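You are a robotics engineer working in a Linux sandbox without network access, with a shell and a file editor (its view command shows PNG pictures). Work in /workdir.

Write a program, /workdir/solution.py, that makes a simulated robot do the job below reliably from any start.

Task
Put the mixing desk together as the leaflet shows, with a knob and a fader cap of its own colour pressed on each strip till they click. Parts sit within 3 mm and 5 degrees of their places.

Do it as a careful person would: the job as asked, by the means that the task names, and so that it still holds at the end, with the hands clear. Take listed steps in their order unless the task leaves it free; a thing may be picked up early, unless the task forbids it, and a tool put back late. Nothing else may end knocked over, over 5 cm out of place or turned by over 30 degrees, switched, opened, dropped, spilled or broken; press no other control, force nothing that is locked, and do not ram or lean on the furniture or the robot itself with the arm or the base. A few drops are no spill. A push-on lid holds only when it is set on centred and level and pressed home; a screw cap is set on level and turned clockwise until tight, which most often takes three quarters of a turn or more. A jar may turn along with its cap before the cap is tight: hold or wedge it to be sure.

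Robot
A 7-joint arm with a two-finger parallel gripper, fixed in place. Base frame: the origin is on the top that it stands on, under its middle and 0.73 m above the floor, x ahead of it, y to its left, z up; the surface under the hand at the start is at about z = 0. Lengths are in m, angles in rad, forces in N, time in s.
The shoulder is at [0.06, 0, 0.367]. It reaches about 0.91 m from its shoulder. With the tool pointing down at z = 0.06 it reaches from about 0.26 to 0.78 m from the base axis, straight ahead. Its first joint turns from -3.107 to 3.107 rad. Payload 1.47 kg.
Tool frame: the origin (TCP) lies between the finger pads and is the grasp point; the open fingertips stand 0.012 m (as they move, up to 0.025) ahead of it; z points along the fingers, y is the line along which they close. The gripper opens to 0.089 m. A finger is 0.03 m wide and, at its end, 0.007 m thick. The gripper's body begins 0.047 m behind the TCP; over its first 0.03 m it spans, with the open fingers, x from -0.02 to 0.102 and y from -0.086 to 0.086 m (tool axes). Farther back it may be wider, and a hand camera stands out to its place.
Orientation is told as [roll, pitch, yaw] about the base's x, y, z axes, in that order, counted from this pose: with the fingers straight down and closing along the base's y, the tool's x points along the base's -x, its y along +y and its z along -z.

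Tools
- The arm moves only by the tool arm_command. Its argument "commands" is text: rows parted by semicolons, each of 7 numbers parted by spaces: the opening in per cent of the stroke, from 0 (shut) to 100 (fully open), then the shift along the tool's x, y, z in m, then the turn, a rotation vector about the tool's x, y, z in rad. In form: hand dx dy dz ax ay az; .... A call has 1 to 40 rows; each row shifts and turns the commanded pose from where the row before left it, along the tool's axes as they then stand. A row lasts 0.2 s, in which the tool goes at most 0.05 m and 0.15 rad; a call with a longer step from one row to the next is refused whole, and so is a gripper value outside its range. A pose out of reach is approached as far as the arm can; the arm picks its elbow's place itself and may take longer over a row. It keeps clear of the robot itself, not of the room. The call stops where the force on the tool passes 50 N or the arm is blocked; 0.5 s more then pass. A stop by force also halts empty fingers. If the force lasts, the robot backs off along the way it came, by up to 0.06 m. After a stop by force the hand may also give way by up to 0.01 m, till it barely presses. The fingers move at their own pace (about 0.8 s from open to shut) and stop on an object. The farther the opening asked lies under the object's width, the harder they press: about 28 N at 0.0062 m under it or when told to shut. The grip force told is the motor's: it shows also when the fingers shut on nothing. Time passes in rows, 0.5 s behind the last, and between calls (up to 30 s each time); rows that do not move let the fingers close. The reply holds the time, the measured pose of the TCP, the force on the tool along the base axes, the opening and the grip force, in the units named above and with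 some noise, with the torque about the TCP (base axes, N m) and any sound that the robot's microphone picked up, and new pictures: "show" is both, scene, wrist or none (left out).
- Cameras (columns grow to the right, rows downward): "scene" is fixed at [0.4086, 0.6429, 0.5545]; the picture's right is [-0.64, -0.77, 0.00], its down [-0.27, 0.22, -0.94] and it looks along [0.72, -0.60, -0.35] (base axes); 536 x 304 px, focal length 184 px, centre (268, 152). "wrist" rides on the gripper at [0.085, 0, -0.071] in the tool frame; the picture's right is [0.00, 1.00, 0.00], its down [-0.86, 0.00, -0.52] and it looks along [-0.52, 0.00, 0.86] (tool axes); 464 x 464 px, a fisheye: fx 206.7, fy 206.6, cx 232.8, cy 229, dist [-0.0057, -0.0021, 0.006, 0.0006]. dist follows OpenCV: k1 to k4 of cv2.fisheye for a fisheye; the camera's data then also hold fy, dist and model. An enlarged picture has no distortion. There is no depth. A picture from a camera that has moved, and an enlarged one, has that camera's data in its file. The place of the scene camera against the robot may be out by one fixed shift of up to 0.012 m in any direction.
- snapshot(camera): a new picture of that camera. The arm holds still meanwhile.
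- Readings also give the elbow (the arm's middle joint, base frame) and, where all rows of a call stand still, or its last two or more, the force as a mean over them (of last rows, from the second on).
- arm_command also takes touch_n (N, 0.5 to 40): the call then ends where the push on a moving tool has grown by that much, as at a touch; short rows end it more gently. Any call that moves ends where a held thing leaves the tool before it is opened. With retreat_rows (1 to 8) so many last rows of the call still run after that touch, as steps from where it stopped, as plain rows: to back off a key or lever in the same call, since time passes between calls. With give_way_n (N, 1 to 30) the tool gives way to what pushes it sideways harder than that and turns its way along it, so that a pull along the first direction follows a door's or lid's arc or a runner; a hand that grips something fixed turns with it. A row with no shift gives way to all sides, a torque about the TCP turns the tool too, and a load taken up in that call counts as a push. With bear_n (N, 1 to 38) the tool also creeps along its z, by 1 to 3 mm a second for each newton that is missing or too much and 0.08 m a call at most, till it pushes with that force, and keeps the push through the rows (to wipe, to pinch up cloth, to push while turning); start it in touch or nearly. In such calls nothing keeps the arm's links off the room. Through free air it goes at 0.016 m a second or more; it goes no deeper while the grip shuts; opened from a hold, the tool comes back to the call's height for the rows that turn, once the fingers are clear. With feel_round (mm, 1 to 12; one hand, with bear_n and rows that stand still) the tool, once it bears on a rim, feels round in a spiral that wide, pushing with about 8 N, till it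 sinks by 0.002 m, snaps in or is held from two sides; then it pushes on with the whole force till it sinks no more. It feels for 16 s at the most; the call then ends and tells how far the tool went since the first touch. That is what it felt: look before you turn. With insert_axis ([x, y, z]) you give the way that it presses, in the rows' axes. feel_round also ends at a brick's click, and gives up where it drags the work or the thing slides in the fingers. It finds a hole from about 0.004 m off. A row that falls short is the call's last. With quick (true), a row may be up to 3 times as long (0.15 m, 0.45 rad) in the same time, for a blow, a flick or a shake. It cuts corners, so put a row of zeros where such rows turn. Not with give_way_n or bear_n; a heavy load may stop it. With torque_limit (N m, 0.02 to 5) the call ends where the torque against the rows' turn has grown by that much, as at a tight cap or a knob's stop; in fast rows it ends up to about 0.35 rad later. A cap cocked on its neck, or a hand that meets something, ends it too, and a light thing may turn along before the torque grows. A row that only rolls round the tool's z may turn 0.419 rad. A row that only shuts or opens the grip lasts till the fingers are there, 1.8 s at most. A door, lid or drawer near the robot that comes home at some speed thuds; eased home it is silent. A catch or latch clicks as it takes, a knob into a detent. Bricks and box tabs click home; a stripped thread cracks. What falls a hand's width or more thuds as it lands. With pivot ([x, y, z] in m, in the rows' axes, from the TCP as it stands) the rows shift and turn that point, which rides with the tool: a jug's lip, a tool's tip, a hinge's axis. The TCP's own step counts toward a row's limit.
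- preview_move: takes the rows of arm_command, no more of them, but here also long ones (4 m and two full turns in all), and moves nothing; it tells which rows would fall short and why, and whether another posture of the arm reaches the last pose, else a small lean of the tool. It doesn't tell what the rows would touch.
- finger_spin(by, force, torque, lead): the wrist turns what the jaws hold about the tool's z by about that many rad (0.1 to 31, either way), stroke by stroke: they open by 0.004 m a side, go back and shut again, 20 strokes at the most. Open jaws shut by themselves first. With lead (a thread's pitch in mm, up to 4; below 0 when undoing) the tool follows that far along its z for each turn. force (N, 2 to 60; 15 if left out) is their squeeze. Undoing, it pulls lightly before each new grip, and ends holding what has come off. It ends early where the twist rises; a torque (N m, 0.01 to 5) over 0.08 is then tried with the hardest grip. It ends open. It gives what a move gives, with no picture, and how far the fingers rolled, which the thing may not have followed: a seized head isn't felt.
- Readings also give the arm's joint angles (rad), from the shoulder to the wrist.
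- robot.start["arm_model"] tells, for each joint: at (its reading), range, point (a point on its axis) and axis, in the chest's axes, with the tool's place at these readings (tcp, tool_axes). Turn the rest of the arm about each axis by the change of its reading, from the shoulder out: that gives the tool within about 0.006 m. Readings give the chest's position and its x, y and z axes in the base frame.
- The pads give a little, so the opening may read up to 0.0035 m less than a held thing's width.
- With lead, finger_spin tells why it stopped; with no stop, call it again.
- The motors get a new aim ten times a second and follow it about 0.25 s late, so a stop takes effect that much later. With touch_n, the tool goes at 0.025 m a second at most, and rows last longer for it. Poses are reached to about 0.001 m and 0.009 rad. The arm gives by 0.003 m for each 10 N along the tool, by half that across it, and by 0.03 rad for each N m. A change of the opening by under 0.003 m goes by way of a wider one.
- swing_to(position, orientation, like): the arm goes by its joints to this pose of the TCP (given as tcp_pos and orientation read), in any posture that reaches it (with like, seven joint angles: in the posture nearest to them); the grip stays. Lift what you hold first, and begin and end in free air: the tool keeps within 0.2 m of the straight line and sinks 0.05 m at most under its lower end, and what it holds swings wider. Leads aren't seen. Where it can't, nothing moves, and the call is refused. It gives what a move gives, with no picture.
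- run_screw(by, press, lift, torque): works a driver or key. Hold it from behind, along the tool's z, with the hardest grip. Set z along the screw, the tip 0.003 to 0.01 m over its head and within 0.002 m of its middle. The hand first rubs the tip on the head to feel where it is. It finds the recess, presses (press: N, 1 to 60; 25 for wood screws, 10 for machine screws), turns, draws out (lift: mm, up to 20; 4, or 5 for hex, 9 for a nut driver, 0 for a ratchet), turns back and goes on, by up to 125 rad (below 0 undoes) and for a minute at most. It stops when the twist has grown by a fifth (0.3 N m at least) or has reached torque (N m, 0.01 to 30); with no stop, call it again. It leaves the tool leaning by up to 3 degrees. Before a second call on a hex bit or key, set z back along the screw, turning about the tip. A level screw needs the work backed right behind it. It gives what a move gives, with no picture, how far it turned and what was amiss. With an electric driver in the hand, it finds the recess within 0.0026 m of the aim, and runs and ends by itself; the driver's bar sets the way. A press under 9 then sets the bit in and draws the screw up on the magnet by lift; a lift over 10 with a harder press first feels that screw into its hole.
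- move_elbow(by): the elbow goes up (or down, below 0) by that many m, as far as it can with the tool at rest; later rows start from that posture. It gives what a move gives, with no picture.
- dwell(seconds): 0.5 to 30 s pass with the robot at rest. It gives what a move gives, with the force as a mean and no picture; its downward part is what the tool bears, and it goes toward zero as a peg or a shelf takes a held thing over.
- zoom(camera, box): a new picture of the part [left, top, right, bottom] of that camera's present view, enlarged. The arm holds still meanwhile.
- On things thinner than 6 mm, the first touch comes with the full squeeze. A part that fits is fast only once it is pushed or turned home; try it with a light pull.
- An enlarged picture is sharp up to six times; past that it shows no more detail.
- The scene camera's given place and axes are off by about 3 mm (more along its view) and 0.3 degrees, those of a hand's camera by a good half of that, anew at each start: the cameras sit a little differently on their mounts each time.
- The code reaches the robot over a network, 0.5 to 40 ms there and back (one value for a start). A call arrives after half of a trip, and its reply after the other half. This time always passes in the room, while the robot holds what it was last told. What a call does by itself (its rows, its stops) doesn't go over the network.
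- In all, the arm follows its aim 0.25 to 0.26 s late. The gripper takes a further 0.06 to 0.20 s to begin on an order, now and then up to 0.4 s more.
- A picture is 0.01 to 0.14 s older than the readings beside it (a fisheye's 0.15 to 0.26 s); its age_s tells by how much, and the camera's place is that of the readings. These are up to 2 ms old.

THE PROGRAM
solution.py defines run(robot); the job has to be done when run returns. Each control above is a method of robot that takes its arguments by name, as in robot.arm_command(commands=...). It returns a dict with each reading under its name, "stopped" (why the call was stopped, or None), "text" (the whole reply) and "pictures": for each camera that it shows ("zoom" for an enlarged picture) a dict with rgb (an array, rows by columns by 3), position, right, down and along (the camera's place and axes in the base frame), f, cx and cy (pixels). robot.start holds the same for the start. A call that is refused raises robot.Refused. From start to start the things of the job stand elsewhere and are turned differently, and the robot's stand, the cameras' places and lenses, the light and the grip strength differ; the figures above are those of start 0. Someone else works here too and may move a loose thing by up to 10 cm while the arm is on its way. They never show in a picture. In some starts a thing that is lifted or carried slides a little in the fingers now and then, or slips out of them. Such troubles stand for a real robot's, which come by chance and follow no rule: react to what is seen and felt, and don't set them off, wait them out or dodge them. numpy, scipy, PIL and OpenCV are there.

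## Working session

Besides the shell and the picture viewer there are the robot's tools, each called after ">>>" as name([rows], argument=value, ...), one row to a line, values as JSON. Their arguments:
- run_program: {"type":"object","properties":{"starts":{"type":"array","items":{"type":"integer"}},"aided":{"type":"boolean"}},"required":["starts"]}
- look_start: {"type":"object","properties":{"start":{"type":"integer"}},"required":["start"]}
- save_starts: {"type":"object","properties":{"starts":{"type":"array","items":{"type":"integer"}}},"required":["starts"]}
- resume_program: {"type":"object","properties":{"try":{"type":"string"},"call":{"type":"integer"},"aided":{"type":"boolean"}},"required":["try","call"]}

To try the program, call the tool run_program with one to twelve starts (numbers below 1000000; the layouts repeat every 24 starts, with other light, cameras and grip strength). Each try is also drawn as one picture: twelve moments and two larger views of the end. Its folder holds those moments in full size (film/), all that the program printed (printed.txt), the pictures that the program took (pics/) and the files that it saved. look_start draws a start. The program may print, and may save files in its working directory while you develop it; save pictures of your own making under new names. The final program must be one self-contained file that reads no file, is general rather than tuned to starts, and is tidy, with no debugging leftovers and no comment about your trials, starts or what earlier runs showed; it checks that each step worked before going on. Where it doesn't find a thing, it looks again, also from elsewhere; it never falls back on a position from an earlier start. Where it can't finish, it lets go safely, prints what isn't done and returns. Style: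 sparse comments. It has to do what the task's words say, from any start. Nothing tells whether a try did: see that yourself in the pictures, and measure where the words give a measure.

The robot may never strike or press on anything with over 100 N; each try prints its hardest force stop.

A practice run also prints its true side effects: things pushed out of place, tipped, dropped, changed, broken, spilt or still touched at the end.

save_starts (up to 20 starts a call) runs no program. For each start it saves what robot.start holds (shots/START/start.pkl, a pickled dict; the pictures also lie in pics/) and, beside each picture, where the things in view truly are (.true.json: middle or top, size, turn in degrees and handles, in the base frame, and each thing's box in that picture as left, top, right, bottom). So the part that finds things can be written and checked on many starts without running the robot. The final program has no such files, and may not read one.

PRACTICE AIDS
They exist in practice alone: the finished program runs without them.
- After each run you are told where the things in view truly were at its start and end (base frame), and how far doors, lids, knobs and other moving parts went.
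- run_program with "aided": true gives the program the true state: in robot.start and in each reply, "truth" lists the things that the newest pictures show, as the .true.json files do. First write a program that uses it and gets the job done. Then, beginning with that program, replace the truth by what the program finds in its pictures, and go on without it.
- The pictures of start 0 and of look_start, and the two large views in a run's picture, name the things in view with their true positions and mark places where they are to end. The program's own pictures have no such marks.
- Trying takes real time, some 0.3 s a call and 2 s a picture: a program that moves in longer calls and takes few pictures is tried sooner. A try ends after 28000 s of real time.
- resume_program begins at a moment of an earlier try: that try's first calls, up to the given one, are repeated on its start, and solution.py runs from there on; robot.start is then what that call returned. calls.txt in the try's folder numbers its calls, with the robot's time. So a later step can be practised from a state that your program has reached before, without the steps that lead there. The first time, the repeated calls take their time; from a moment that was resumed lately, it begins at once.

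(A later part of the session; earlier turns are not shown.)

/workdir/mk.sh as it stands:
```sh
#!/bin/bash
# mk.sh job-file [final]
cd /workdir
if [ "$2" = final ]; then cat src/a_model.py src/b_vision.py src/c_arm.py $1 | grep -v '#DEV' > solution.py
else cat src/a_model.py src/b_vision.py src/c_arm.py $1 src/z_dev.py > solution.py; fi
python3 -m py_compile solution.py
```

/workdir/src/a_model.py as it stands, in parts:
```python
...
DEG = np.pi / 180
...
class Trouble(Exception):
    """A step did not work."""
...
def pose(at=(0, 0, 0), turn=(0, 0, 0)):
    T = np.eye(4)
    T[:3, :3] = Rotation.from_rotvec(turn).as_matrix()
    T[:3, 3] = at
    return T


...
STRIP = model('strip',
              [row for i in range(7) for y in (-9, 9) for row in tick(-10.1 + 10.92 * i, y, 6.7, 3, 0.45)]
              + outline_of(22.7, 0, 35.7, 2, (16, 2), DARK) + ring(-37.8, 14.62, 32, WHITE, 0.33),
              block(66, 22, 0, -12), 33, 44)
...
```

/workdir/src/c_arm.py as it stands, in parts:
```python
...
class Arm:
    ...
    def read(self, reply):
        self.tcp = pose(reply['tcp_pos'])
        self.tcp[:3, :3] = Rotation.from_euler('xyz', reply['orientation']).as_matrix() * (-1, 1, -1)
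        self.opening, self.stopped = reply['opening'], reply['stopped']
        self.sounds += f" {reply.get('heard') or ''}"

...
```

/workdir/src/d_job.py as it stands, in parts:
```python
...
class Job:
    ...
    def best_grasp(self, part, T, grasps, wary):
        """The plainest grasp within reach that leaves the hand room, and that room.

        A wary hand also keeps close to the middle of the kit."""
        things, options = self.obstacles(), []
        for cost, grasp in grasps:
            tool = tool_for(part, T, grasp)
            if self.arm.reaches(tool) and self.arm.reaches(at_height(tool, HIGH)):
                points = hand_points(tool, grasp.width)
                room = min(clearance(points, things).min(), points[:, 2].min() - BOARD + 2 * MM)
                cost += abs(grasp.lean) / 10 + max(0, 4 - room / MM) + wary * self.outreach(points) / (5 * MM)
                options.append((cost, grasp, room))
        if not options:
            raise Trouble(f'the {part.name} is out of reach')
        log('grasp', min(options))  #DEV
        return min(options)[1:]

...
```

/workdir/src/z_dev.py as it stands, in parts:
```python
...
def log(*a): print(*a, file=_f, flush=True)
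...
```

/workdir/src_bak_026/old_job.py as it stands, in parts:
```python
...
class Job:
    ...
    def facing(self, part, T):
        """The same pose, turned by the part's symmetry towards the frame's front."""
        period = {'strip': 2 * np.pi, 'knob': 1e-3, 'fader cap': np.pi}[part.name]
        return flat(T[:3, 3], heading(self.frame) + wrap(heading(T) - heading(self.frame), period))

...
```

```bash
cd /workdir && sed -n 308,356p src/d_job.py && cat src/a_model.py src/c_arm.py
```

```text
        views = self.circle(near, grid[::4, ::4, ::4].reshape(-1, 3))
        core = lump(views, part, colour, grid, self.obstacles())
        log('lump', round(BULK, 2), *([core.mean(0) * 1e3, np.ptp(core, axis=0) * 1e3] if core is not None else [near[:3, 3] * 1e3]), tru(colour, part))  #DEV
        if core is None or (np.ptp(core, axis=0).max() > 0.045) != (part is STRIP):
            return None, None
        if part is not STRIP and core[:, 2].mean() > BOARD + 0.02:
            return flat(core.mean(0) + (0, 0, 10 * MM), heading(self.frame)), (0, 0, 1)
        T = fallen_pose(views, part, core)
        if part is STRIP and tilt(T) < 60 * DEG:
            return turned(T, 180 * (T[0, 0] < 0)), (0, 0, 1)
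        x, y, z = T[:3, 2]
        yaw = wrap(heading(T), np.pi) if part is STRIP or abs(z) > 0.7 else np.arctan2(y, x)
        top = at_height(flat(apply(T, (0, 0, -part.height / 2)), yaw), apply(T, part.hull)[:, 2].max())
        return top, T[:3, 2] @ top[:3, :3]

    def plan_rescue(self, part, T, facing):
        """A grasp, and the turns with it that would tip the part towards upright."""
        if part is not STRIP and facing[2] < 0.7 and abs(heading(T)) < 110 * DEG:
            grasp = Grasp(0, -20, 5, 0.04, T[2, 3] - BOARD - 4 * MM)
            tool = tool_for(part, T, grasp)
            if self.arm.reaches(at_height(tool, HIGH)) \
                    and clearance(hand_points(tool, grasp.width), self.obstacles()).min() > 3 * MM:
                return grasp, [turned(pose(), yaw) @ pose(turn=(0, -70 * DEG, 0)) for yaw in (-90, 90)]
        grasp, _ = self.best_grasp(part, T, rough_grasps(part, heading(T)), False)
        return grasp, [pose(turn=(50 * DEG * facing[1], 0, 0))] * (part is STRIP and facing[2] < 0.7)

    def spare_place(self, part, grasp, tips):
        """The tool's pose for setting a part down on a free piece of the board, tipped if there is room."""
        hand = tool_for(part, pose(), grasp)
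        wrist = apply(hand, list(product((-0.05, 0.1), (-0.06, 0, 0.06), (-0.1, -0.15))))
        hull = np.vstack([hand_points(hand, grasp.width), wrist])
        ground = np.array(list(product(np.linspace(-1, 1, 9), (-1, 0, 1), [0]))) * (part.high + 0.015)
        things, options = self.obstacles(), []
        for x, y in product(np.arange(-0.04, 0.1, 0.02), np.arange(-0.33, 0.34, 0.015)):
            spot = at_height(self.frame @ shift(x, y), BOARD + 5 * MM)
            for gain, tip in [(0, pose())] + [(0.025, tip) for tip in tips]:
                T = spot @ shift(z=part.height - 22 * MM - apply(tip, hull)[:, 2].min()) @ tip
                points = np.vstack([apply(T, hull), apply(spot, ground)])
                room = min(clearance(points, things).min(), 0.38 - abs(apply(inv(self.frame), points)[:, 1]).max())
                if self.arm.reaches(at_height(T @ hand, HIGH)):
                    options.append((room + gain - 0.02 * np.hypot(*T[:2, 3]), T @ hand))
        log('spare', max(option[0] for option in options))  #DEV
        return max(options, key=lambda option: option[0])[1]

    def rescue(self, part, colour, near):
        """Bring a fallen part to a free place, turning it towards upright; tells whether one was there."""
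        arm = self.arm
        T, facing = self.locate(part, colour, near)
        if T is None or np.any(abs(apply(inv(self.frame), T[:3, 3])[:2] - (0.07, 0)) > (0.22, 0.42)):
"""Assemble the mixing desk as its leaflet shows: strips, then knobs, then fader caps."""
from collections import namedtuple
from itertools import product

import cv2
import numpy as np
from scipy.ndimage import label, map_coordinates, uniform_filter
from scipy.optimize import least_squares
from scipy.spatial.transform import Rotation

MM = 1e-3
DEG = np.pi / 180
BOARD = 11 * MM
STROKE = 89 * MM
# Heights of the TCP for searches, surveys and empty travel, and of the foot of a carried part.
ALOFT, LOOKOUT, HIGH, CLEAR = 0.36, 0.30, 0.18, 0.092
# Hue, its tolerance and the least saturation of each colour.
COLOURS = {'red': (359, 13, 0.45), 'yellow': (48, 10, 0.5),
           'green': (132, 35, 0.25), 'blue': (221, 22, 0.3)}


class Trouble(Exception):
    """A step did not work."""


# ---------------------------------------------------------------- poses (4 x 4)

def pose(at=(0, 0, 0), turn=(0, 0, 0)):
    T = np.eye(4)
    T[:3, :3] = Rotation.from_rotvec(turn).as_matrix()
    T[:3, 3] = at
    return T


def shift(x=0.0, y=0.0, z=0.0):
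    return pose((x, y, z))


def flat(at, yaw=0.0):
    return pose(at, (0, 0, yaw))


def turned(T, degrees):
    return T @ pose(turn=(0, 0, degrees * DEG))


def at_height(T, z):
    return shift(z=z - T[2, 3]) @ T


def apply(T, points):
    return np.asarray(points) @ T[:3, :3].T + T[:3, 3]


def rotvec(T):
    return Rotation.from_matrix(T[:3, :3]).as_rotvec()


def heading(T):
    return np.arctan2(T[1, 0], T[0, 0])


def bearing(T):
    return np.arctan2(T[1, 3], T[0, 3])


def tilt(T):
    return np.arccos(np.clip(T[2, 2], -1, 1))


def wrap(angle, period=2 * np.pi):
    return (angle + period / 2) % period - period / 2


def gap(A, B):
    return np.linalg.norm(A[:3, 3] - B[:3, 3])


inv = np.linalg.inv
DOWN = pose(turn=(np.pi, 0, 0))


# ---------------------------------------------------------------- the kit
# A part's origin is the middle of its printed top, and its x points to the desk's front.
# A mark is a row of point, normal, channel and half width. It lies on a line of that half
# width or, if that is zero, on an edge where the channel falls along the normal.

WHITE, BRIGHT, DARK, TINT = range(4)
Model = namedtuple('Model', 'name marks hull low high height width')


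def spread(count):
    return (np.arange(count) + 1) * 2 / (count + 1) - 1


def outline_of(x, y, half_x, half_y, counts, channel, half=0.0, z=0.0):
    return [row for side in (-1, 1) for row in
            [(x + t * half_x, y + side * half_y, z, 0, side, 0, channel, half) for t in spread(counts[0])]
            + [(x + side * half_x, y + t * half_y, z, side, 0, 0, channel, half) for t in spread(counts[1])]]


def tick(x, y, half_length, count, half):
    return [(x, y + t * half_length, 0, 1, 0, 0, WHITE, half) for t in spread(count)]


def ring(x, radius, count, channel, half=0.0):
    return [(x + radius * np.cos(a), radius * np.sin(a), 0, -np.cos(a), -np.sin(a), 0, channel, half)
            for a in np.arange(count) * 2 * np.pi / count]


def block(half_x, half_y, top, bottom, bevel=0.0):
    corners = [(sx * (half_x - bevel * (k != 0)), sy * (half_y - bevel * (k != 1)),
                z - sz * bevel * (k != 2))
               for sx, sy, (sz, z), k in product((-1, 1), (-1, 1), ((1, top), (-1, bottom)), range(3))]
    return sorted(set(corners))


def model(name, marks, hull, height, width):
    marks, hull = np.array(marks, float), np.array(hull, float) * MM
    marks[:, [0, 1, 2, 7]] *= MM
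    low = np.append(hull.min(0)[:2], -height * MM)
    return Model(name, marks, hull, low, hull.max(0), height * MM, width * MM)


SLOTS = [-99, -33, 33, 99]
FRAME = model('frame',
              [row for y in SLOTS for row in outline_of(78.5, y, 7, 20, (4, 10), WHITE)
               + outline_of(-43.2, y, 3.5, 14, (2, 5), BRIGHT, z=-18.3)
               + outline_of(0, y, 67.65, 23.75, (12, 4), WHITE, half=0.8, z=-1.1)],
              block(88, 155, 3, -31), 31, 310)
STRIP = model('strip',
              [row for i in range(7) for y in (-9, 9) for row in tick(-10.1 + 10.92 * i, y, 6.7, 3, 0.45)]
              + outline_of(22.7, 0, 35.7, 2, (16, 2), DARK) + ring(-37.8, 14.62, 32, WHITE, 0.33),
              block(66, 22, 0, -12), 33, 44)
KNOB = model('knob', ring(0, 5.95, 40, TINT),
             [(10.7 * np.cos(a), 10.7 * np.sin(a), z)
              for a in np.arange(24) * np.pi / 12 for z in (-0.7, -18.6)], 18.6, 22)
CAP = model('fader cap', tick(0, 0, 8, 20, 0.72), block(8, 11, -0.4, -18.5, 2), 18.5, 22)
PARTS = {part.name: part for part in (STRIP, KNOB, CAP)}
STRIP_SEAT = 14 * MM
POSTS = {'knob': -37.8 * MM, 'fader cap': 33.8 * MM}
POST_HEIGHT = 9 * MM

# The leaflet's easel, lying on its face: x runs from the fold along the face, the foot points up.
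FOLD = 60 * DEG
RIM = 194 * np.array([np.cos(FOLD), 0, np.sin(FOLD)])
EASEL = model('easel',
              [(305, 211 * t, 0, 1, 0, 0, WHITE, 0) for t in spread(16)]
              + [(x, 211 * side, z, 0, side, 0, WHITE, 0) for side in (-1, 1) for x, _, z in
                 [(200 + 100 * t, 0, 0) for t in spread(8)] + [RIM * (0.6 + 0.4 * t) for t in spread(5)]],
              [(0, -211, 0), (305, 211, RIM[2])], 0, 422)


# ---------------------------------------------------------------- the arm

class Arm:
    """Moves between poses of the TCP and takes pictures with the wrist camera."""

    def __init__(self, robot):
        self.robot, self.width, self.sounds = robot, STROKE, ''
        self.mount, self.gains = np.zeros(6), np.ones(3)
        self.read(robot.start)
        self.first = self.view(robot.start['pictures']['wrist'])
        links = robot.start['arm_model']
        shoulder, elbow, wrist, tcp = np.array([*links['point'][1:6:2], links['tcp']])
        self.shoulder = shoulder + robot.start['chest position']
        self.span = np.linalg.norm(elbow - shoulder) + np.linalg.norm(wrist - elbow)
        self.hand_length = (tcp - wrist) @ links['axis'][6]
        self.hand_offset = np.linalg.norm(np.cross(tcp - wrist, links['axis'][6]))

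    def read(self, reply):
        self.tcp = pose(reply['tcp_pos'])
        self.tcp[:3, :3] = Rotation.from_euler('xyz', reply['orientation']).as_matrix() * (-1, 1, -1)
        self.opening, self.stopped = reply['opening'], reply['stopped']
        self.sounds += f" {reply.get('heard') or ''}"

    def reaches(self, T):
        x, y, z = apply(inv(T), self.shoulder)
        return np.hypot(np.hypot(x, y) - self.hand_offset, z + self.hand_length) < self.span - 8 * MM

    def is_at(self, T):
        return gap(self.tcp, T) < 5 * MM and np.linalg.norm(rotvec(inv(self.tcp) @ T)) < 2 * DEG

    def commands(self, rows):
        hand = np.clip(100 * self.width / STROKE, 0, 100)
        return '; '.join(' '.join(f'{v:.5f}' for v in (hand, *row)) for row in rows)

    def send(self, rows, **options):
        self.read(self.robot.arm_command(commands=self.commands(rows), **options))

    def can_follow(self, path):
        steps = [inv(A) @ B for A, B in zip([self.tcp] + path, path)]
        reply = self.robot.preview_move(commands=self.commands([(*T[:3, 3], *rotvec(T)) for T in steps]))
        return 'every row is in reach' in reply['text']

    def move(self, goal, step=0.04, rest=1, **options):
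        """One straight call towards the goal; tells whether it got there."""
        way, turn = goal[:3, 3] - self.tcp[:3, 3], rotvec(inv(self.tcp) @ goal)
        count = int(max(np.linalg.norm(way) / step, np.linalg.norm(turn) / 0.12)) + 1
        axes = [(self.tcp @ pose(turn=turn * i / count))[:3, :3] for i in range(count)]
        rows = [(*(way @ A / count), *(turn / count)) for A in axes]
        self.send((rows + [(0,) * 6] * rest)[:40], **options)
        return not self.stopped and self.is_at(goal)

    def go(self, goal, **options):
        """A move through free air."""
        for _ in range(3):
            if self.move(goal, **options):
                return
            if self.stopped:
                break
        raise Trouble(f'a move fell short ({self.stopped or "out of reach"})')

    def feel(self, goal, force=4.0, step=4 * MM):
        """A slow move that ends at a touch; tells whether it got there."""
        return self.move(goal, max(step, gap(self.tcp, goal) / 35), rest=1, touch_n=force)

    def lower(self, goal, spare=0.0):
        """A careful descent; tells whether it came this near to the goal's height."""
        for _ in range(2):
            if self.feel(goal, 5.0, step=5 * MM) or self.stopped:
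                break
        return self.tcp[2, 3] < goal[2, 3] + (spare if self.stopped else 5 * MM)

    def wiggle(self, force):
        """Feel round for the way in, then bear straight down."""
        self.send([(0,) * 6] * 2, bear_n=force, feel_round=3, insert_axis=list(-self.tcp[2, :3]))

    def trim(self, goal, within=0.45 * MM):
        for _ in range(5):
            error = goal[:3, 3] - self.tcp[:3, 3]
            if np.hypot(*error[:2]) < within and abs(error[2]) < MM:
                return
            self.move(shift(*(-0.3 * error)) @ goal, rest=1)

    def travel(self, goal, step=0.04):
        """Straight up to the goal's height if that is higher, then across."""
        if self.tcp[2, 3] < goal[2, 3] - 3 * MM:
            rise = at_height(self.tcp, goal[2, 3])
            self.go(rise if self.reaches(rise) else at_height(self.tcp, HIGH), step=step, rest=0)
        if not self.is_at(goal):
            self.go(goal, step=step)

    def swing(self, angle):
        """Go high over the table at this bearing, elbow up, and look back towards the robot."""
        if self.tcp[2, 3] < ALOFT - 0.01:
            self.move(at_height(self.tcp, ALOFT))
        self.read(self.robot.swing_to(
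            position=[0.55 * np.cos(angle), 0.55 * np.sin(angle), ALOFT],
            orientation=[0, 0, np.pi], like=[angle, 0.1, 0, 1.85, 0, 1.2, angle]))
        return self.look()

    def grip(self, width):
        self.width = width
        self.send([(0,) * 6])

    def holds(self):
        return self.width == 0 and self.opening > 1.5 * MM

    def view(self, picture):
        return View(picture, self.tcp, self.opening, self.mount, self.gains)

    def look(self):
        return self.view(self.robot.snapshot(camera='wrist')['pictures']['wrist'])

    def zoom(self, points):
        """An enlarged picture that holds these points."""
        uv = self.first.project(apply(self.first.tcp @ inv(self.tcp), points))
        size = min(self.first.light.shape)
        half = np.clip(np.ptp(uv, axis=0).max() / 2 + 4, size / 12, size / 3)
        middle = np.clip((uv.min(0) + uv.max(0)) / 2, half, size - 1 - half)
        box = [int(v) for v in (*(middle - half), *(middle + half))]
        return self.view(self.robot.zoom(camera='wrist', box=box)['pictures']['zoom'])
```

```bash
cd /workdir && cat src/b_vision.py; cat src/x6.py src/z_dev.py lg.sh
```

```text
# ---------------------------------------------------------------- pictures

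class View:
    """A wrist picture with its camera, corrected by the measured mount error."""

    def __init__(self, picture, tcp, opening, mount, gains):
        self.picture, self.tcp, self.opening = picture, tcp, opening
        self.given = np.eye(4)
        self.given[:3] = np.column_stack([picture[k] for k in ('right', 'down', 'along', 'position')])
        self.remount(mount)
        self.focal = np.array([picture['f'], picture.get('fy', picture['f'])])
        self.centre = np.array([picture['cx'], picture['cy']])
        self.lens = picture['dist'] if picture.get('model') == 'fisheye' else None
        self.rgb = cv2.GaussianBlur((picture['rgb'] * gains).astype(np.float32), (0, 0), 0.7)
        self.light, self.white = self.rgb.max(2), self.rgb.min(2)
        self.hsv = cv2.cvtColor(self.rgb, cv2.COLOR_RGB2HSV)
        around = cv2.blur(self.light, (15, 15)) + 5
        self.channels = {WHITE: self.white / around, BRIGHT: self.light / around, DARK: -self.light / around,
                         TINT: (self.light - self.white) / (self.light + 0.15 * self.light.mean())}

    def remount(self, mount):
        axes = self.tcp[:3, :3]
        self.eye = self.given.copy()
        self.eye[:3, 3] += axes @ mount[:3]
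        self.eye[:3, :3] = Rotation.from_rotvec(axes @ mount[3:]).as_matrix() @ self.given[:3, :3]

    def bend(self, angle):
        return angle * np.polyval([*self.lens[::-1], 1], angle ** 2)

    def project(self, points):
        q = (np.asarray(points) - self.eye[:3, 3]) @ self.eye[:3, :3]
        if self.lens is None:
            scale = 1 / np.maximum(q[..., 2], 1e-3)
        else:
            radius = np.maximum(np.hypot(q[..., 0], q[..., 1]), 1e-9)
            scale = self.bend(np.minimum(np.arctan2(radius, q[..., 2]), 1.5)) / radius
        return self.centre + self.focal * q[..., :2] * scale[..., None]

    def rays(self, pixels):
        xy = (np.asarray(pixels) - self.centre) / self.focal
        radius = np.maximum(np.linalg.norm(xy, axis=-1, keepdims=True), 1e-9)
        angle = np.arctan(radius) if self.lens is None else 2 * radius - self.bend(radius)
        return np.concatenate([xy / radius * np.sin(angle), np.cos(angle)], -1) @ self.eye[:3, :3].T

    def on_plane(self, pixels, z):
        rays = self.rays(pixels)
        return self.eye[:3, 3] + rays * ((self.eye[2, 3] - z) / np.maximum(-rays[..., 2:], 0.05))

    def meets(self, points, T, low, high):
        """Whether the box in frame T stands between the camera and each point."""
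        eye = apply(inv(T), self.eye[:3, 3])
        way = apply(inv(T), points) - eye + 1e-12
        a, b = (np.asarray(low) - eye) / way, (np.asarray(high) - eye) / way
        near, far = np.minimum(a, b).max(-1), np.maximum(a, b).min(-1)
        return (near < far) & (near < 1) & (far > 0)

    def sees(self, points, covers=()):
        uv = self.project(points)
        size = np.array(self.light.shape[::-1])
        seen = ((uv > 3) & (uv < size - 4)).all(-1)
        if self.lens is not None:
            seen &= np.linalg.norm(uv - self.centre, axis=-1) < size[0] / 2 - 8
        half, tip = self.opening / 2, finger_lead(self.opening) + 2 * MM
        boxes = [(self.tcp, (-0.03, -0.09, -0.2), (0.03, 0.09, -0.044)),
                 (self.tcp, (-0.017, half, -0.06), (0.017, half + 0.014, tip)),
                 (self.tcp, (-0.017, -half - 0.014, -0.06), (0.017, -half, tip)),
                 (self.tcp, (-0.022, half + 0.005, -0.06), (0.022, 0.09, tip - 0.035)),
                 (self.tcp, (-0.022, -0.09, -0.06), (0.022, -half - 0.005, tip - 0.035))]
        boxes += [(T, part.low - MM, part.high + MM) for part, T in covers]
        for box in boxes:
            seen &= ~self.meets(points, *box)
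        return seen

    def sample(self, image, uv):
        return map_coordinates(image, [uv[..., 1], uv[..., 0]], order=1, mode='nearest')

    def plan(self, image, points, covers=()):
        """The image's values at these points, NaN where they are hidden."""
        return np.where(self.sees(points, covers), self.sample(image, self.project(points)), np.nan)

    def mask(self, colour):
        hue, spread, least = COLOURS[colour]
        h, s, v = cv2.split(self.hsv)
        return ((abs(wrap(h - hue, 360)) < spread) & (s > least) & (s * v > 7)).astype(np.uint8)

    def blobs(self, colour, least=6):
        """Outlines of the patches of a colour."""
        mask = cv2.morphologyEx(self.mask(colour), cv2.MORPH_CLOSE, np.ones((3, 3), np.uint8))
        outlines, _ = cv2.findContours(mask, cv2.RETR_EXTERNAL, cv2.CHAIN_APPROX_NONE)
        return [c[:, 0].astype(np.float32) for c in outlines if cv2.contourArea(c) >= least]

    def footprint(self, outline, z):
        """Pose (x along the longer side) and size of the level rectangle around an outline."""
        middle, size, angle = cv2.minAreaRect(self.on_plane(outline, z)[:, :2].astype(np.float32))
        return flat((*middle, z), (angle + 90 * (size[1] > size[0])) * DEG), np.sort(size)[::-1]


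def finger_lead(opening):
    """How far the fingertips stand ahead of the TCP."""
    return np.interp(opening / MM, [0, 22, 34, 45, 55, 70, 89], [25, 25.2, 24.6, 23.5, 22, 18.4, 12.3]) * MM


def outline_marks(view, part, T):
    """Marks along the part's silhouette as this view sees it."""
    uv = view.project(apply(T, part.hull)).astype(np.float32)
    loop = part.hull[cv2.convexHull(uv, returnPoints=False)[:, 0]]
    eye = apply(inv(T), view.eye[:3, 3])
    rows = []
    for a, b in zip(loop, np.roll(loop, -1, 0)):
        normal = np.cross(b - a, a - eye)
        normal *= np.sign(normal @ (a - loop.mean(0))) / (np.linalg.norm(normal) + 1e-12)
        count = int(np.ceil(np.linalg.norm(b - a) / (2 * MM)))
        rows += [(*(a + (b - a) * (i + 0.5) / count), *normal, TINT, 0) for i in range(count)]
    return np.array(rows)


Edges = namedtuple('Edges', 'points pixels normals valid')


def find_edges(view, part, T, reach, outline=False, covers=()):
    """Search across each visible mark for the edge that it makes in the picture."""
    facing = apply(inv(T), view.eye[:3, 3])
    marks = part.marks if facing[2] > 0.2 * np.linalg.norm(facing) else part.marks[:0]
    if outline:
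        marks = np.vstack([marks, outline_marks(view, part, T)])
    marks = marks[view.sees(apply(T, marks[:, :3]), covers)]
    points, out = marks[:, :3], marks[:, 3:6]
    uv = view.project(apply(T, points))
    across = view.project(apply(T, points + 0.1 * MM * out)) - uv
    along = view.project(apply(T, points + 0.1 * MM * np.cross(out, (0, 0, 1)))) - uv
    normals = along[:, ::-1] * (1, -1)
    normals[out[:, 2] != 0] = across[out[:, 2] != 0]
    normals /= np.linalg.norm(normals, axis=1, keepdims=True) + 1e-12
    stretch = (normals * across).sum(1, keepdims=True)
    normals *= np.sign(stretch)
    span = np.maximum(abs(stretch) * reach / (0.1 * MM), 1.5)
    steps = np.arange(-np.ceil(span.max(initial=1)) - 1.5, np.ceil(span.max(initial=1)) + 2, 0.5)
    lines = uv[:, None] + steps[:, None] * normals[:, None]
    is_line = marks[:, 7:] > 0
    flank = (normals * is_line * np.maximum(abs(stretch) * marks[:, 7:] / (0.1 * MM), 1.2))[:, None]
    profile = np.zeros(lines.shape[:2])
    for kind, image in view.channels.items():
        own = marks[:, 6] == kind
        profile[own] = view.sample(image, (lines + flank)[own]) \
            - is_line[own] * view.sample(image, (lines - flank)[own])
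    fall, steps = profile[:, :-4] - profile[:, 4:], steps[2:-2]
    peak = (fall[:, 1:-1] >= fall[:, :-2]) & (fall[:, 1:-1] > fall[:, 2:]) & (abs(steps[1:-1]) <= span)
    merit = np.where(peak, fall[:, 1:-1], 0) * (1 - 0.6 * np.minimum((steps[1:-1] / span) ** 2, 1))
    best = merit.argmax(1) + 1
    a, b, c = (fall[np.arange(len(best)), best + k] for k in (-1, 0, 1))
    offset = steps[best] + np.clip(0.25 * (a - c) / np.minimum(a - 2 * b + c, -1e-9), -0.25, 0.25)
    return Edges(points, uv + offset[:, None] * normals, normals, merit.max(1) > 0.03)


def misfit(view, edges, T):
    return ((view.project(apply(T, edges.points)) - edges.pixels) * edges.normals).sum(1)


# How far a pose may stray from its guess along and about its own axes.
UNITS = np.array([MM] * 3 + [DEG] * 3)
LEVEL = UNITS * (10, 10, 0.2, 0.1, 0.1, 10)
LYING = UNITS * (20, 20, 20, 3, 3, 5)
SWUNG = UNITS * (5, 1, 5, 1, 8, 1)
SLID = UNITS * (0.2, 0.7, 2, 0.02, 0.02, 0.02)
FALLEN = UNITS * (2, 2, 2, 3, 3, 3)
Fit = namedtuple('Fit', 'pose score merit')


def fit(views, part, guess, slack, reach=3 * MM, outline=False, covers=()):
    """Refine a pose on the edges in the views; the score is the share of marks that agree."""
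    slack = slack * (1, 1, 1, 1, 1, 1e-3 if part is KNOB else 1)
    step = np.zeros(6)

    def errors(delta):
        T = guess @ pose(delta[:3], delta[3:])
        return np.concatenate([misfit(view, found, T) for view, found in zip(views, edges)])

    per_pixel = np.mean([gap(view.eye, guess) / view.focal[0] for view in views])
    for span in np.geomspace(reach, 0.5 * MM, 5):
        edges = [find_edges(view, part, guess @ pose(step[:3], step[3:]), span, outline, covers)
                 for view in views]
        valid = np.concatenate([found.valid for found in edges])
        if valid.sum() < 12:
            return Fit(guess, 0.0, 0.0)
        for _ in range(3):
            error = errors(step)
            slope = np.column_stack([errors(step + d) - error for d in np.eye(6) * 1e-5]) / 1e-5
            weight = valid / (1 + (error / max(0.3 * span / per_pixel, 0.5)) ** 2)
            normal = slope.T @ (slope * weight[:, None]) + np.diag(slack ** -2.0)
            step -= np.linalg.solve(normal, slope.T @ (weight * error) + step / slack ** 2)
    agree = valid & (abs(errors(step)) < max(0.4 * MM / per_pixel, 1.0))
    return Fit(guess @ pose(step[:3], step[3:]), agree.mean(), agree.sum() - 0.5 * (~agree).sum())


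def best_fit(views, part, guesses, slack, good=0.85, **options):
    """The first good fit from these guesses, or else the best."""
    best = Fit(guesses[0], 0.0, 0.0)
    for guess in guesses:
        best = max(best, fit(views, part, guess, slack, **options), key=lambda result: result.score)
        if best.score > good:
            break
    return best


def around(*poses):
    return [T @ shift(x * MM, y * MM) for x, y in ((0, 0), (3, 0), (-3, 0), (0, 3), (0, -3)) for T in poses]


def calibrate(views, frame):
    """The camera's mount error that lets all these views agree on one pose of the frame."""
    edges = [find_edges(view, FRAME, best_fit([view], FRAME, around(frame), LEVEL * (1, 1, 10, 3, 3, 1)).pose,
                        0.7 * MM) for view in views]

    def errors(x):
        T = frame @ flat((x[6], x[7], 0), x[8])
        for view in views:
            view.remount(x[:6])
        return np.concatenate([misfit(view, found, T)[found.valid] for view, found in zip(views, edges)]
                              + [x[:6] / (UNITS * (1, 1, 1, 0.1, 0.1, 0.1))])

    x = least_squares(errors, np.zeros(9), loss='soft_l1', f_scale=0.5, x_scale=1e-3).x
    return x[:6], frame @ flat((x[6], x[7], 0), x[8])


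def level_grid(middle, z, cell, half=0.6):
    x, y = np.meshgrid(*[cell * np.arange(-(half // cell), half // cell + 1)] * 2)
    return np.stack([x + middle[0], y + middle[1], np.full_like(x, z)], -1)


def spot_frame(view, cell=2 * MM):
    """Coarse pose of the frame, from its row of white labels on a dark body."""
    z = BOARD + FRAME.height
    grid = level_grid(view.eye[:3, 3], z, cell)
    shade = np.log(view.white + 8)
    plan = view.sample(shade, view.project(grid))
    bright = cv2.GaussianBlur(plan, (0, 0), 3 * MM / cell) - cv2.GaussianBlur(plan, (0, 0), 12 * MM / cell)
    labels = []
    for level in (0.1, 0.2, 0.3):
        _, _, stats, middles = cv2.connectedComponentsWithStats((bright > level).astype(np.uint8))
        fitting = (stats[:, 4] * cell ** 2 > 150 * MM ** 2) & (stats[:, 2:4].max(1) * cell < 55 * MM)
        labels += list(middles[fitting] * cell + grid[0, 0, :2])

    def shades(T, xs, ys, height=0.0):
        points = np.array([[(a, b + at, height) for a in xs for b in ys] for at in SLOTS]) * MM
        return view.sample(shade, view.project(apply(T, points))).mean(1)

    best = (0.25, None)
    for a, b in product(labels, labels):
        if abs(np.hypot(*(b - a)) - 132 * MM) > 8 * MM:
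            continue
        T = flat((*(a + b) / 2, z), np.arctan2(a[0] - b[0], b[1] - a[1])) @ shift(-78.5 * MM, 33 * MM)
        white = shades(T, (75, 78.5, 82), np.arange(-18, 19, 4)).min()
        dark = max(shades(T, xs, ys).max()
                   for xs, ys in product(((75, 78.5, 82), np.arange(-70, 70, 10)), ((-33, -32), (32, 33))))
        best = max(best, (white - dark, T), key=lambda r: r[0])
    return best[1]


def spot_easel(views, cell=8 * MM):
    """The pose at which a fallen easel's pale outline best matches the views."""
    grid = level_grid(views[0].eye[:3, 3], BOARD + FRAME.height, cell)
    plans = {z: np.dstack([view.plan(np.log(view.white + 8), grid + (0, 0, z)) for view in views])
             for z in set(EASEL.marks[:, 2])}
    options = []
    for yaw in np.arange(0, 360, 4) * DEG:
        score = 0
        for mark in EASEL.marks:
            flanks = apply(flat((0, 0, 0), yaw), mark[:3] + np.outer((-0.01, 0.01), mark[3:6]))
            inner, outer = (np.roll(plans[mark[2]], cells, (1, 0))
                            for cells in np.rint(-flanks[:, :2] / cell).astype(int))
            score += np.nansum(np.clip(inner - outer, -0.3, 0.25), 2)
        options.append((score.max(), flat(grid.reshape(-1, 3)[score.argmax()], yaw)))
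    return max(options, key=lambda option: option[0])[1]


def is_blank(view, easel):
    """Whether the easel's upper side has neither colour nor print."""
    points = apply(easel, [(x, y, 0) for x, y in product(np.linspace(0.15, 0.29, 20), np.linspace(-0.19, 0.19, 50))])
    white = view.plan(view.white, points)
    white = np.sort(white[~np.isnan(white)])
    return len(white) > 500 and white[20] > 0.35 * white[-20]


def bare_spots(views, easel, cell=5 * MM):
    """Places for the standing easel's fold, with bare table for it and for the hand behind it."""
    middle = easel[:3, 3] * (0.5, 0.5, 0)
    grid = level_grid(middle, 0.0, cell)
    panel = EASEL._replace(low=np.array([-15, -226, -15]) * MM, high=np.array([320, 226, 15]) * MM)
    covers = [(panel, easel), (panel, easel @ pose(RIM * MM, (0, -FOLD, 0)) @ shift(-0.305))]
    shades = np.array([np.dstack([view.plan(np.log(cv2.blur(channel, (3, 3)) + 8), grid, covers)
                                  for channel in cv2.split(view.rgb)]) for view in views])
    shades -= np.nanmedian(shades[:, np.linalg.norm(grid - middle, axis=-1) < 0.15], (0, 1))
    unlike = np.fmin.reduce(np.hypot(np.linalg.norm(np.diff(shades), axis=-1), 0.09 * shades[..., 1]))
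    doubt = np.nan_to_num(100 * np.clip(unlike / 0.06 - 1, 0, 1) ** 2, nan=0.5) * cell ** 2
    globals()['DOUBT'] = (unlike, doubt)  #DEV
    options = []
    for yaw in np.array([0, -15, 15, -30, 30]) * DEG:
        x, y, _ = np.moveaxis(apply(flat((0, 0, 0), -yaw), level_grid((0, 0), 0.0, cell, 0.35)), -1, 0)
        needed = (x < 0.03) & ((x > -0.21) & (abs(y) < 0.23) | (x > -0.3) & (abs(y) < 0.13))
        costs = cv2.filter2D(doubt, -1, needed.astype(float))
        options += [(cost + 0.1 * abs(yaw) + 0.2 * gap(pose(at), easel), flat(at, yaw))
                    for cost, at in zip(costs[::3, ::3].flat, grid[::3, ::3].reshape(-1, 3)) if cost < 0.035]
    return [T for _, T in sorted(options, key=lambda option: option[0])]


def patches(views, colour):
    """Pose and size of each patch of a colour that both views show at one place above the table."""
    found = []
    middles = [[(blob, view.footprint(blob, BOARD)[0][:3, 3] - view.eye[:3, 3]) for blob in view.blobs(colour)]
               for view in views]
    first, second = (view.eye[:3, 3] for view in views)
    for (blob_a, a), (blob_b, b) in product(*middles):
        s, t = np.linalg.lstsq(np.column_stack([a, -b]), second - first, rcond=None)[0]
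        point = second + t * b
        if np.linalg.norm(first + s * a - point) > 6 * MM or not 0.5 < t < 1.5 or point[2] < -0.015:
            continue
        z = max(point[2], BOARD + 8 * MM)
        (_, other), (T, size) = views[0].footprint(blob_a, z), views[1].footprint(blob_b, z)
        if 12 * MM < size[0] < 170 * MM and size[1] > 7 * MM and 0.5 < size[0] / other[0] < 2:
            found.append((T, size))
    return found


def lump(views, part, colour, grid, things):
    """The middle points of the bulk of a colour in the views that the known things don't account for."""
    votes, empty = 0.0, False
    for view in views:
        mask = np.zeros_like(view.light)
        for blob in view.blobs(colour):
            cv2.fillPoly(mask, [blob.astype(np.int32)], 1)
        share = view.plan(mask, grid, [(thing, thing.pose) for thing in things])
        empty |= share < 0.5
        for thing in things:
            if thing.colour == colour:
                share[view.meets(2 * grid - view.eye[:3, 3], thing.pose, thing.low - MM, thing.high + MM)] = 0
        votes += np.nan_to_num(share) / len(views)
    bulk = uniform_filter(np.where(empty, -0.3, votes), 7, mode='constant')
    globals()['BULK'] = bulk.max()  #DEV
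    if bulk.max() < 0.08:
        return None
    regions, _ = label(bulk > bulk.max() * (0.3 if part is STRIP else 0.9))
    return grid[regions == regions.flat[bulk.argmax()]]


def rests(part, core):
    """The poses in which a fallen part may lie, if these points are the core of its colour."""
    middle = core.mean(0)
    if part is STRIP:
        x, y = np.linalg.eigh(np.cov(core[:, :2].T))[1][:, 1]
        return [flat(middle, np.arctan2(y, x) + end) @ pose(turn=(roll * DEG, 0, 0))
                @ shift(along * MM, int(roll / 90) * -18 * MM, 6 * MM)
                for end, roll, along in product((0, np.pi), (0, -20, 20, -40, 40, -90, 90), (-5, 0, 5))]
    poses = [flat(middle, yaw * DEG) @ pose(turn=np.multiply(tip, DEG)) @ shift(z=part.height / 2)
             for tip in [(0, 0, 0), (0, 180, 0), (0, 90, 0)] + [(90, 0, 0)] * (part is CAP)
             for yaw in range(0, 360 if 90 in tip else 180 if part is CAP else 1, 15)]
    return [shift(z=BOARD - apply(T, part.hull)[:, 2].min()) @ T for T in poses]


def fallen_pose(views, part, core):
    """The rest that fits best when each view is free to adjust it a little."""
    return max(rests(part, core),
               key=lambda T: sum(fit([view], part, T, FALLEN, outline=True).merit for view in views))


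def leaflet_rows(view):
    """Rows of four strips as the leaflet draws them: (colours from left to right, pixels)."""
    bars = {}
    for colour in COLOURS:
        shapes = [(c.mean(0), cv2.contourArea(cv2.convexHull(c)), c) for c in view.blobs(colour, 15)]
        bars[colour] = sorted(shapes, key=lambda s: -s[1])[:10]
    rows = []
    for group in product(*bars.values()):
        areas = [s[1] for s in group]
        if max(areas) > 3 * min(areas):
            continue
        middles = np.array([s[0] for s in group])
        rays = view.rays(middles)
        left = np.cross((0, 0, 1), rays.mean(0))
        order = np.argsort(-rays @ left)
        hops = np.diff(middles[order], axis=0)
        pitch = np.linalg.norm(hops.mean(0))
        if pitch < 4 or np.linalg.norm(hops - hops.mean(0), axis=1).max() > 0.3 * pitch:
            continue
        across = hops.mean(0)[::-1] * (1, -1) / pitch
        if min(np.ptp(s[2] @ across) for s in group) > 1.0 * pitch and min(areas) > 0.4 * pitch ** 2:
            rows.append(([list(COLOURS)[i] for i in order], np.vstack([s[2] for s in group])))
    return rows

# staged drops: chosen parts are let go once, at rest, at a random share of their carry
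LIMIT = 1500
DROP = {'strip': 2, 'knob': 1, 'fader cap': 1}
def STAGE(job):
    rng = np.random.default_rng(int(abs(job.frame[0, 3]) * 1e7) % 100000)
    todo = {(name, c) for name, n in DROP.items() for c in rng.permutation(list(COLOURS))[:n]}
    put = job.put
    def dropping(part, colour, held):
        arm = job.arm
        if (part.name, colour) in todo:
            todo.discard((part.name, colour))
            _, at, offset = job.base_of(part, colour)
            goal = at_height(at @ offset, CLEAR + part.height) @ inv(held)
            k = rng.uniform(0.25, 1)
            goal = pose((arm.tcp - goal)[:3, 3] * (1 - k) * (1, 1, 0)) @ goal
            arm.travel(goal, step=0.025)
            arm.grip(arm.opening + 0.008)
            arm.look()
            c, yaw, tl = tru(colour, part)
            print('DROP', colour, part.name, round(k, 2), np.round((np.array(c) - job.frame[:3, 3] * (1, 1, 0)) * 1e3), yaw, tl)
            raise Trouble('staged drop')
        return put(part, colour, held)
    job.put = dropping


# ---- development only
import pickle as _pk
np.set_printoptions(precision=2, suppress=True, linewidth=200)
def show(T): return np.r_[T[:3, 3] * 1e3, np.degrees(rotvec(T))]
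class _Rec:
    def __init__(s, robot):
        s._r = robot; s.start = robot.start; s.Refused = robot.Refused; s.n = 0; s.last = robot.start; s.truth = {}
        _pk.dump(robot.start, open('r000.pkl', 'wb')); s._note(robot.start)
    def _note(s, d):
        for t in d.get('truth') or []: s.truth[t['name']] = t
    def __getattr__(s, name):
        def call(**kw):
            d = getattr(s._r, name)(**kw); s.n += 1; s._note(d)
            if d.get('time', 0) > LIMIT: raise SystemExit('dev time limit')
            if 'tcp_pos' in d:
                s.last = d
                extra = {k: v for k, v in kw.items() if k != 'commands'}
                log('   #%d %s' % (s.n, name), np.array(d['tcp_pos']) * 1e3, np.degrees(d['orientation']), 'F', d['ft_force'], 'T', d['ft_torque'], 'op', d['opening'], 'J', np.array(d.get('joint angles', 0)), extra or '', (d['stopped'] or '')[:110], d.get('heard') or '')
            if d.get('pictures'):
                e = dict(d); e.update({k: s.last[k] for k in ('tcp_pos', 'orientation', 'opening')}); e['kw'] = kw
                _pk.dump(e, open('r%03d.pkl' % s.n, 'wb'))
                log('   #%d %s' % (s.n, name), kw)
            return d
        return call
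LIMIT = globals().get('LIMIT', 900)
_f = open('log.txt', 'w')
def log(*a): print(*a, file=_f, flush=True)
def tru(colour, part):
    for k, t in REC.truth.items():
        if k.startswith(colour) and k.endswith(part.name): return t['centre'], t['yaw'], t['tilt']
    return (0, 0, 0), 0, 0
_run = run
if 'STAGE' not in globals(): STAGE = lambda job: None
def run(robot):
    global REC
    REC = _Rec(robot)
    try: _run(REC)
    except SystemExit as e: print(e)
#!/bin/bash
grep -v '^   #\|^lead\|^cand\|^frame\|^aim\|^felt\|^close\|^gripped\|^grasp\|^placed\|^mount\|^leaflet' runs/$1/log.txt | sed 's/np.float64//g; s/TROUBLE //; s/  */ /g; s/Grasp//; s/the hand met something on its way to/MET/; s/[a-z]*=//g; s/\(\.[0-9][0-9][0-9]\)[0-9]*/\1/g' | cut -c1-${2:-160}
```

```bash
cd /workdir && python3 - <<'E'
p='src/d_job.py'
s=open(p).read()
s=s.replace("""        return grasp, [pose(turn=(50 * DEG * facing[1], 0, 0))] * (part is STRIP and facing[2] < 0.7)
""","""        return grasp, [pose(turn=(50 * DEG * facing[1], 0, 0))] if part is STRIP and facing[2] < 0.7 else []
""")
s=s.replace("""        log('spare', max(option[0] for option in options))  #DEV
""","""        if not options:
            raise Trouble(f'there is no place to set the {part.name} down')
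        log('spare', max(option[0] for option in options))  #DEV
""")
open(p,'w').write(s)
E
sed -n 290,312p src/d_job.py; cat src/d_job.py src/x6.py > src/tmp.py; ./mk.sh src/tmp.py; ls runs | tail -8; grep -n "start2" -r runs/029_start2/printed.txt | head; cat runs/029_start2/printed.txt; ./lg.sh 029_start2
```

```text
    # ------------------------------------------------------------ fallen parts

    def circle(self, near, corners):
        """Three low views of a place from all round."""
        x, y, _ = apply(inv(self.frame), near[:3, 3])
        views = []
        for yaw in (-115, 0, 115):
            spot = shift(x + 0.075 * np.cos(yaw * DEG), np.clip(y + 0.075 * np.sin(yaw * DEG), -0.27, 0.27))
            self.hover(self.frame @ spot, max(near[2, 3] + 0.05, 0.105), yaw)
            views.append(self.arm.zoom(corners))
        self.hover(near, HIGH)
        return views

    def locate(self, part, colour, near):
        """A pose on top of a fallen part to grip it by, and the way that its print faces from there."""
        reach = 0.08 if part is STRIP or near[2, 3] > 0.035 else 0.03
        axes = [np.arange(-half, half, 2 * MM) for half in (reach, min(reach, 0.045), 0.03)]
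        grid = apply(near @ shift(z=5 * MM), np.stack(np.meshgrid(*axes), -1))
        views = self.circle(near, grid[::4, ::4, ::4].reshape(-1, 3))
        core = lump(views, part, colour, grid, self.obstacles())
        log('lump', round(BULK, 2), *([core.mean(0) * 1e3, np.ptp(core, axis=0) * 1e3] if core is not None else [near[:3, 3] * 1e3]), tru(colour, part))  #DEV
        if core is None or (np.ptp(core, axis=0).max() > 0.045) != (part is STRIP):
            return None, None
027_start0
027_start1
028_start2
028_start5
028_start6
029_start13
029_start2
029_start9
DROP yellow strip 0.52 [-11.  48.  62.] 89.0 0
Trouble: staged drop
Trouble: the yellow strip had fallen
DROP blue strip 0.72 [ -7. -64.  77.] 88.0 0
Trouble: staged drop
Trouble: the blue strip had fallen
DROP red knob 0.32 [  78. -195.   20.] 90.0 0
Trouble: staged drop
DROP red fader cap 0.45 [ 97. 100.  19.] 90.0 90
Trouble: staged drop
Trouble: the red fader cap had fallen
Trouble: the red fader cap had fallen
The mixing desk is complete.
 yellow strip
staged drop ([0.52, -0.116, 0.062], 89.0, 0)
lump 1.0 [ 521.52 -115.17 67.77] [132.44 46.11 48. ] ([0.52, -0.116, 0.062], 89.0, 0)
spare -0.006
rescue [ 521.52 -115.17 73.77 0. 0. -0.59] [0 0 1] (0, 0, 0, 0.068, 0.015) 0 [490.15 45.86 45.88 180. 0.34 0. ]
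the yellow strip had fallen ([0.495, 0.048, 0.032], 88.0, 0)
 red strip
 blue strip
staged drop ([0.524, -0.228, 0.077], 88.0, 0)
lump 1.0 [ 523.92 -226.36 83.23] [134.67 46.98 36. ] ([0.524, -0.228, 0.077], 88.0, 0)
spare 0.020
rescue [ 523.92 -226.36 89.23 0. 0. -1.64] [0 0 1] (0, 0, 0, 0.068, 0.015) 0 [490.05 90.62 45.88 180. 0.48 0. ]
the blue strip had fallen ([0.491, 0.091, 0.032], 90.0, 0)
 green strip
 yellow knob
 red knob
staged drop ([0.609, -0.359, 0.02], 90.0, 0)
 blue knob
 green knob
 yellow fader cap
 red fader cap
staged drop ([0.628, -0.064, 0.019], 90.0, 90)
lump 0.37 [630.03 -59.67 17.67] [4. 0.13 4. ] ([0.628, -0.064, 0.019], 90.0, 90)
spare 0.020
rescue [630.03 -59.67 27. 0. 0. -15. ] [1. 0. 0.] (15, 0, 7, 0.046, 0.015) 0 [497.04 77.67 35.85 178.41 23.84 0. ]
the red fader cap had fallen ([0.489, 0.074, 0.019], 105.0, 90)
lump 1.0 [488.87 74.89 19.53] [ 7. 10.2 10. ] ([0.489, 0.074, 0.019], 105.0, 90)
spare 0.044
rescue [488.87 74.89 27. 0. 0. 15. ] [ 1. -0. 0.] (0, -20, 5, 0.04, (0.012)) 2 [489.95 137.63 39.42 -97.31 -97.68 -45.38]
the red fader cap had fallen ([0.497, 0.145, 0.02], -179.0, 0)
 blue fader cap
 green fader cap
```

```bash
cd /workdir && ls runs/029_start2 | head -20; ls runs/029_start2/film; python3 - <<'E'
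import re,numpy as np
for l in open('runs/029_start2/log.txt'):
    m=re.search(r'#(\d+) (\w+) \[(.*?)\] \[(.*?)\] F \[(.*?)\]',l)
    if m:
        p=np.array(m.group(3).split(),float); o=np.array(m.group(4).split(),float); f=np.array(m.group(5).split(','),float)
        if np.hypot(*f[:2])>2.8 or p[0]<485: print(m.group(1),m.group(2),p,o,f)
E
```

```text
calls.txt
film
film.png
log.txt
pics
printed.txt
r000.pkl
r003.pkl
r005.pkl
r006.pkl
r008.pkl
r009.pkl
r011.pkl
r013.pkl
r015.pkl
r017.pkl
r020.pkl
r022.pkl
r024.pkl
r026.pkl
00_0s.png
01_27s.png
02_70s.png
03_97s.png
04_127s.png
05_185s.png
06_232s.png
07_322s.png
08_400s.png
09_497s.png
10_694s.png
11_768s.png
1 arm_command [ 344.6 -124.8  360.2] [0. 0. 0.] [-0.2  0.9  0.1]
440 arm_command [458.6   7.4 105.8] [ 0.11  0.11 65.2 ] [ 0.  -0.1 -0.5]
444 arm_command [459.  105.7 104.2] [  0.23  -0.11 -64.8 ] [ 1.2  0.  -0.2]
446 arm_command [459.3 105.3 180.1] [  0.17  -0.11 -64.92] [-0.3 -0.9  0.3]
```

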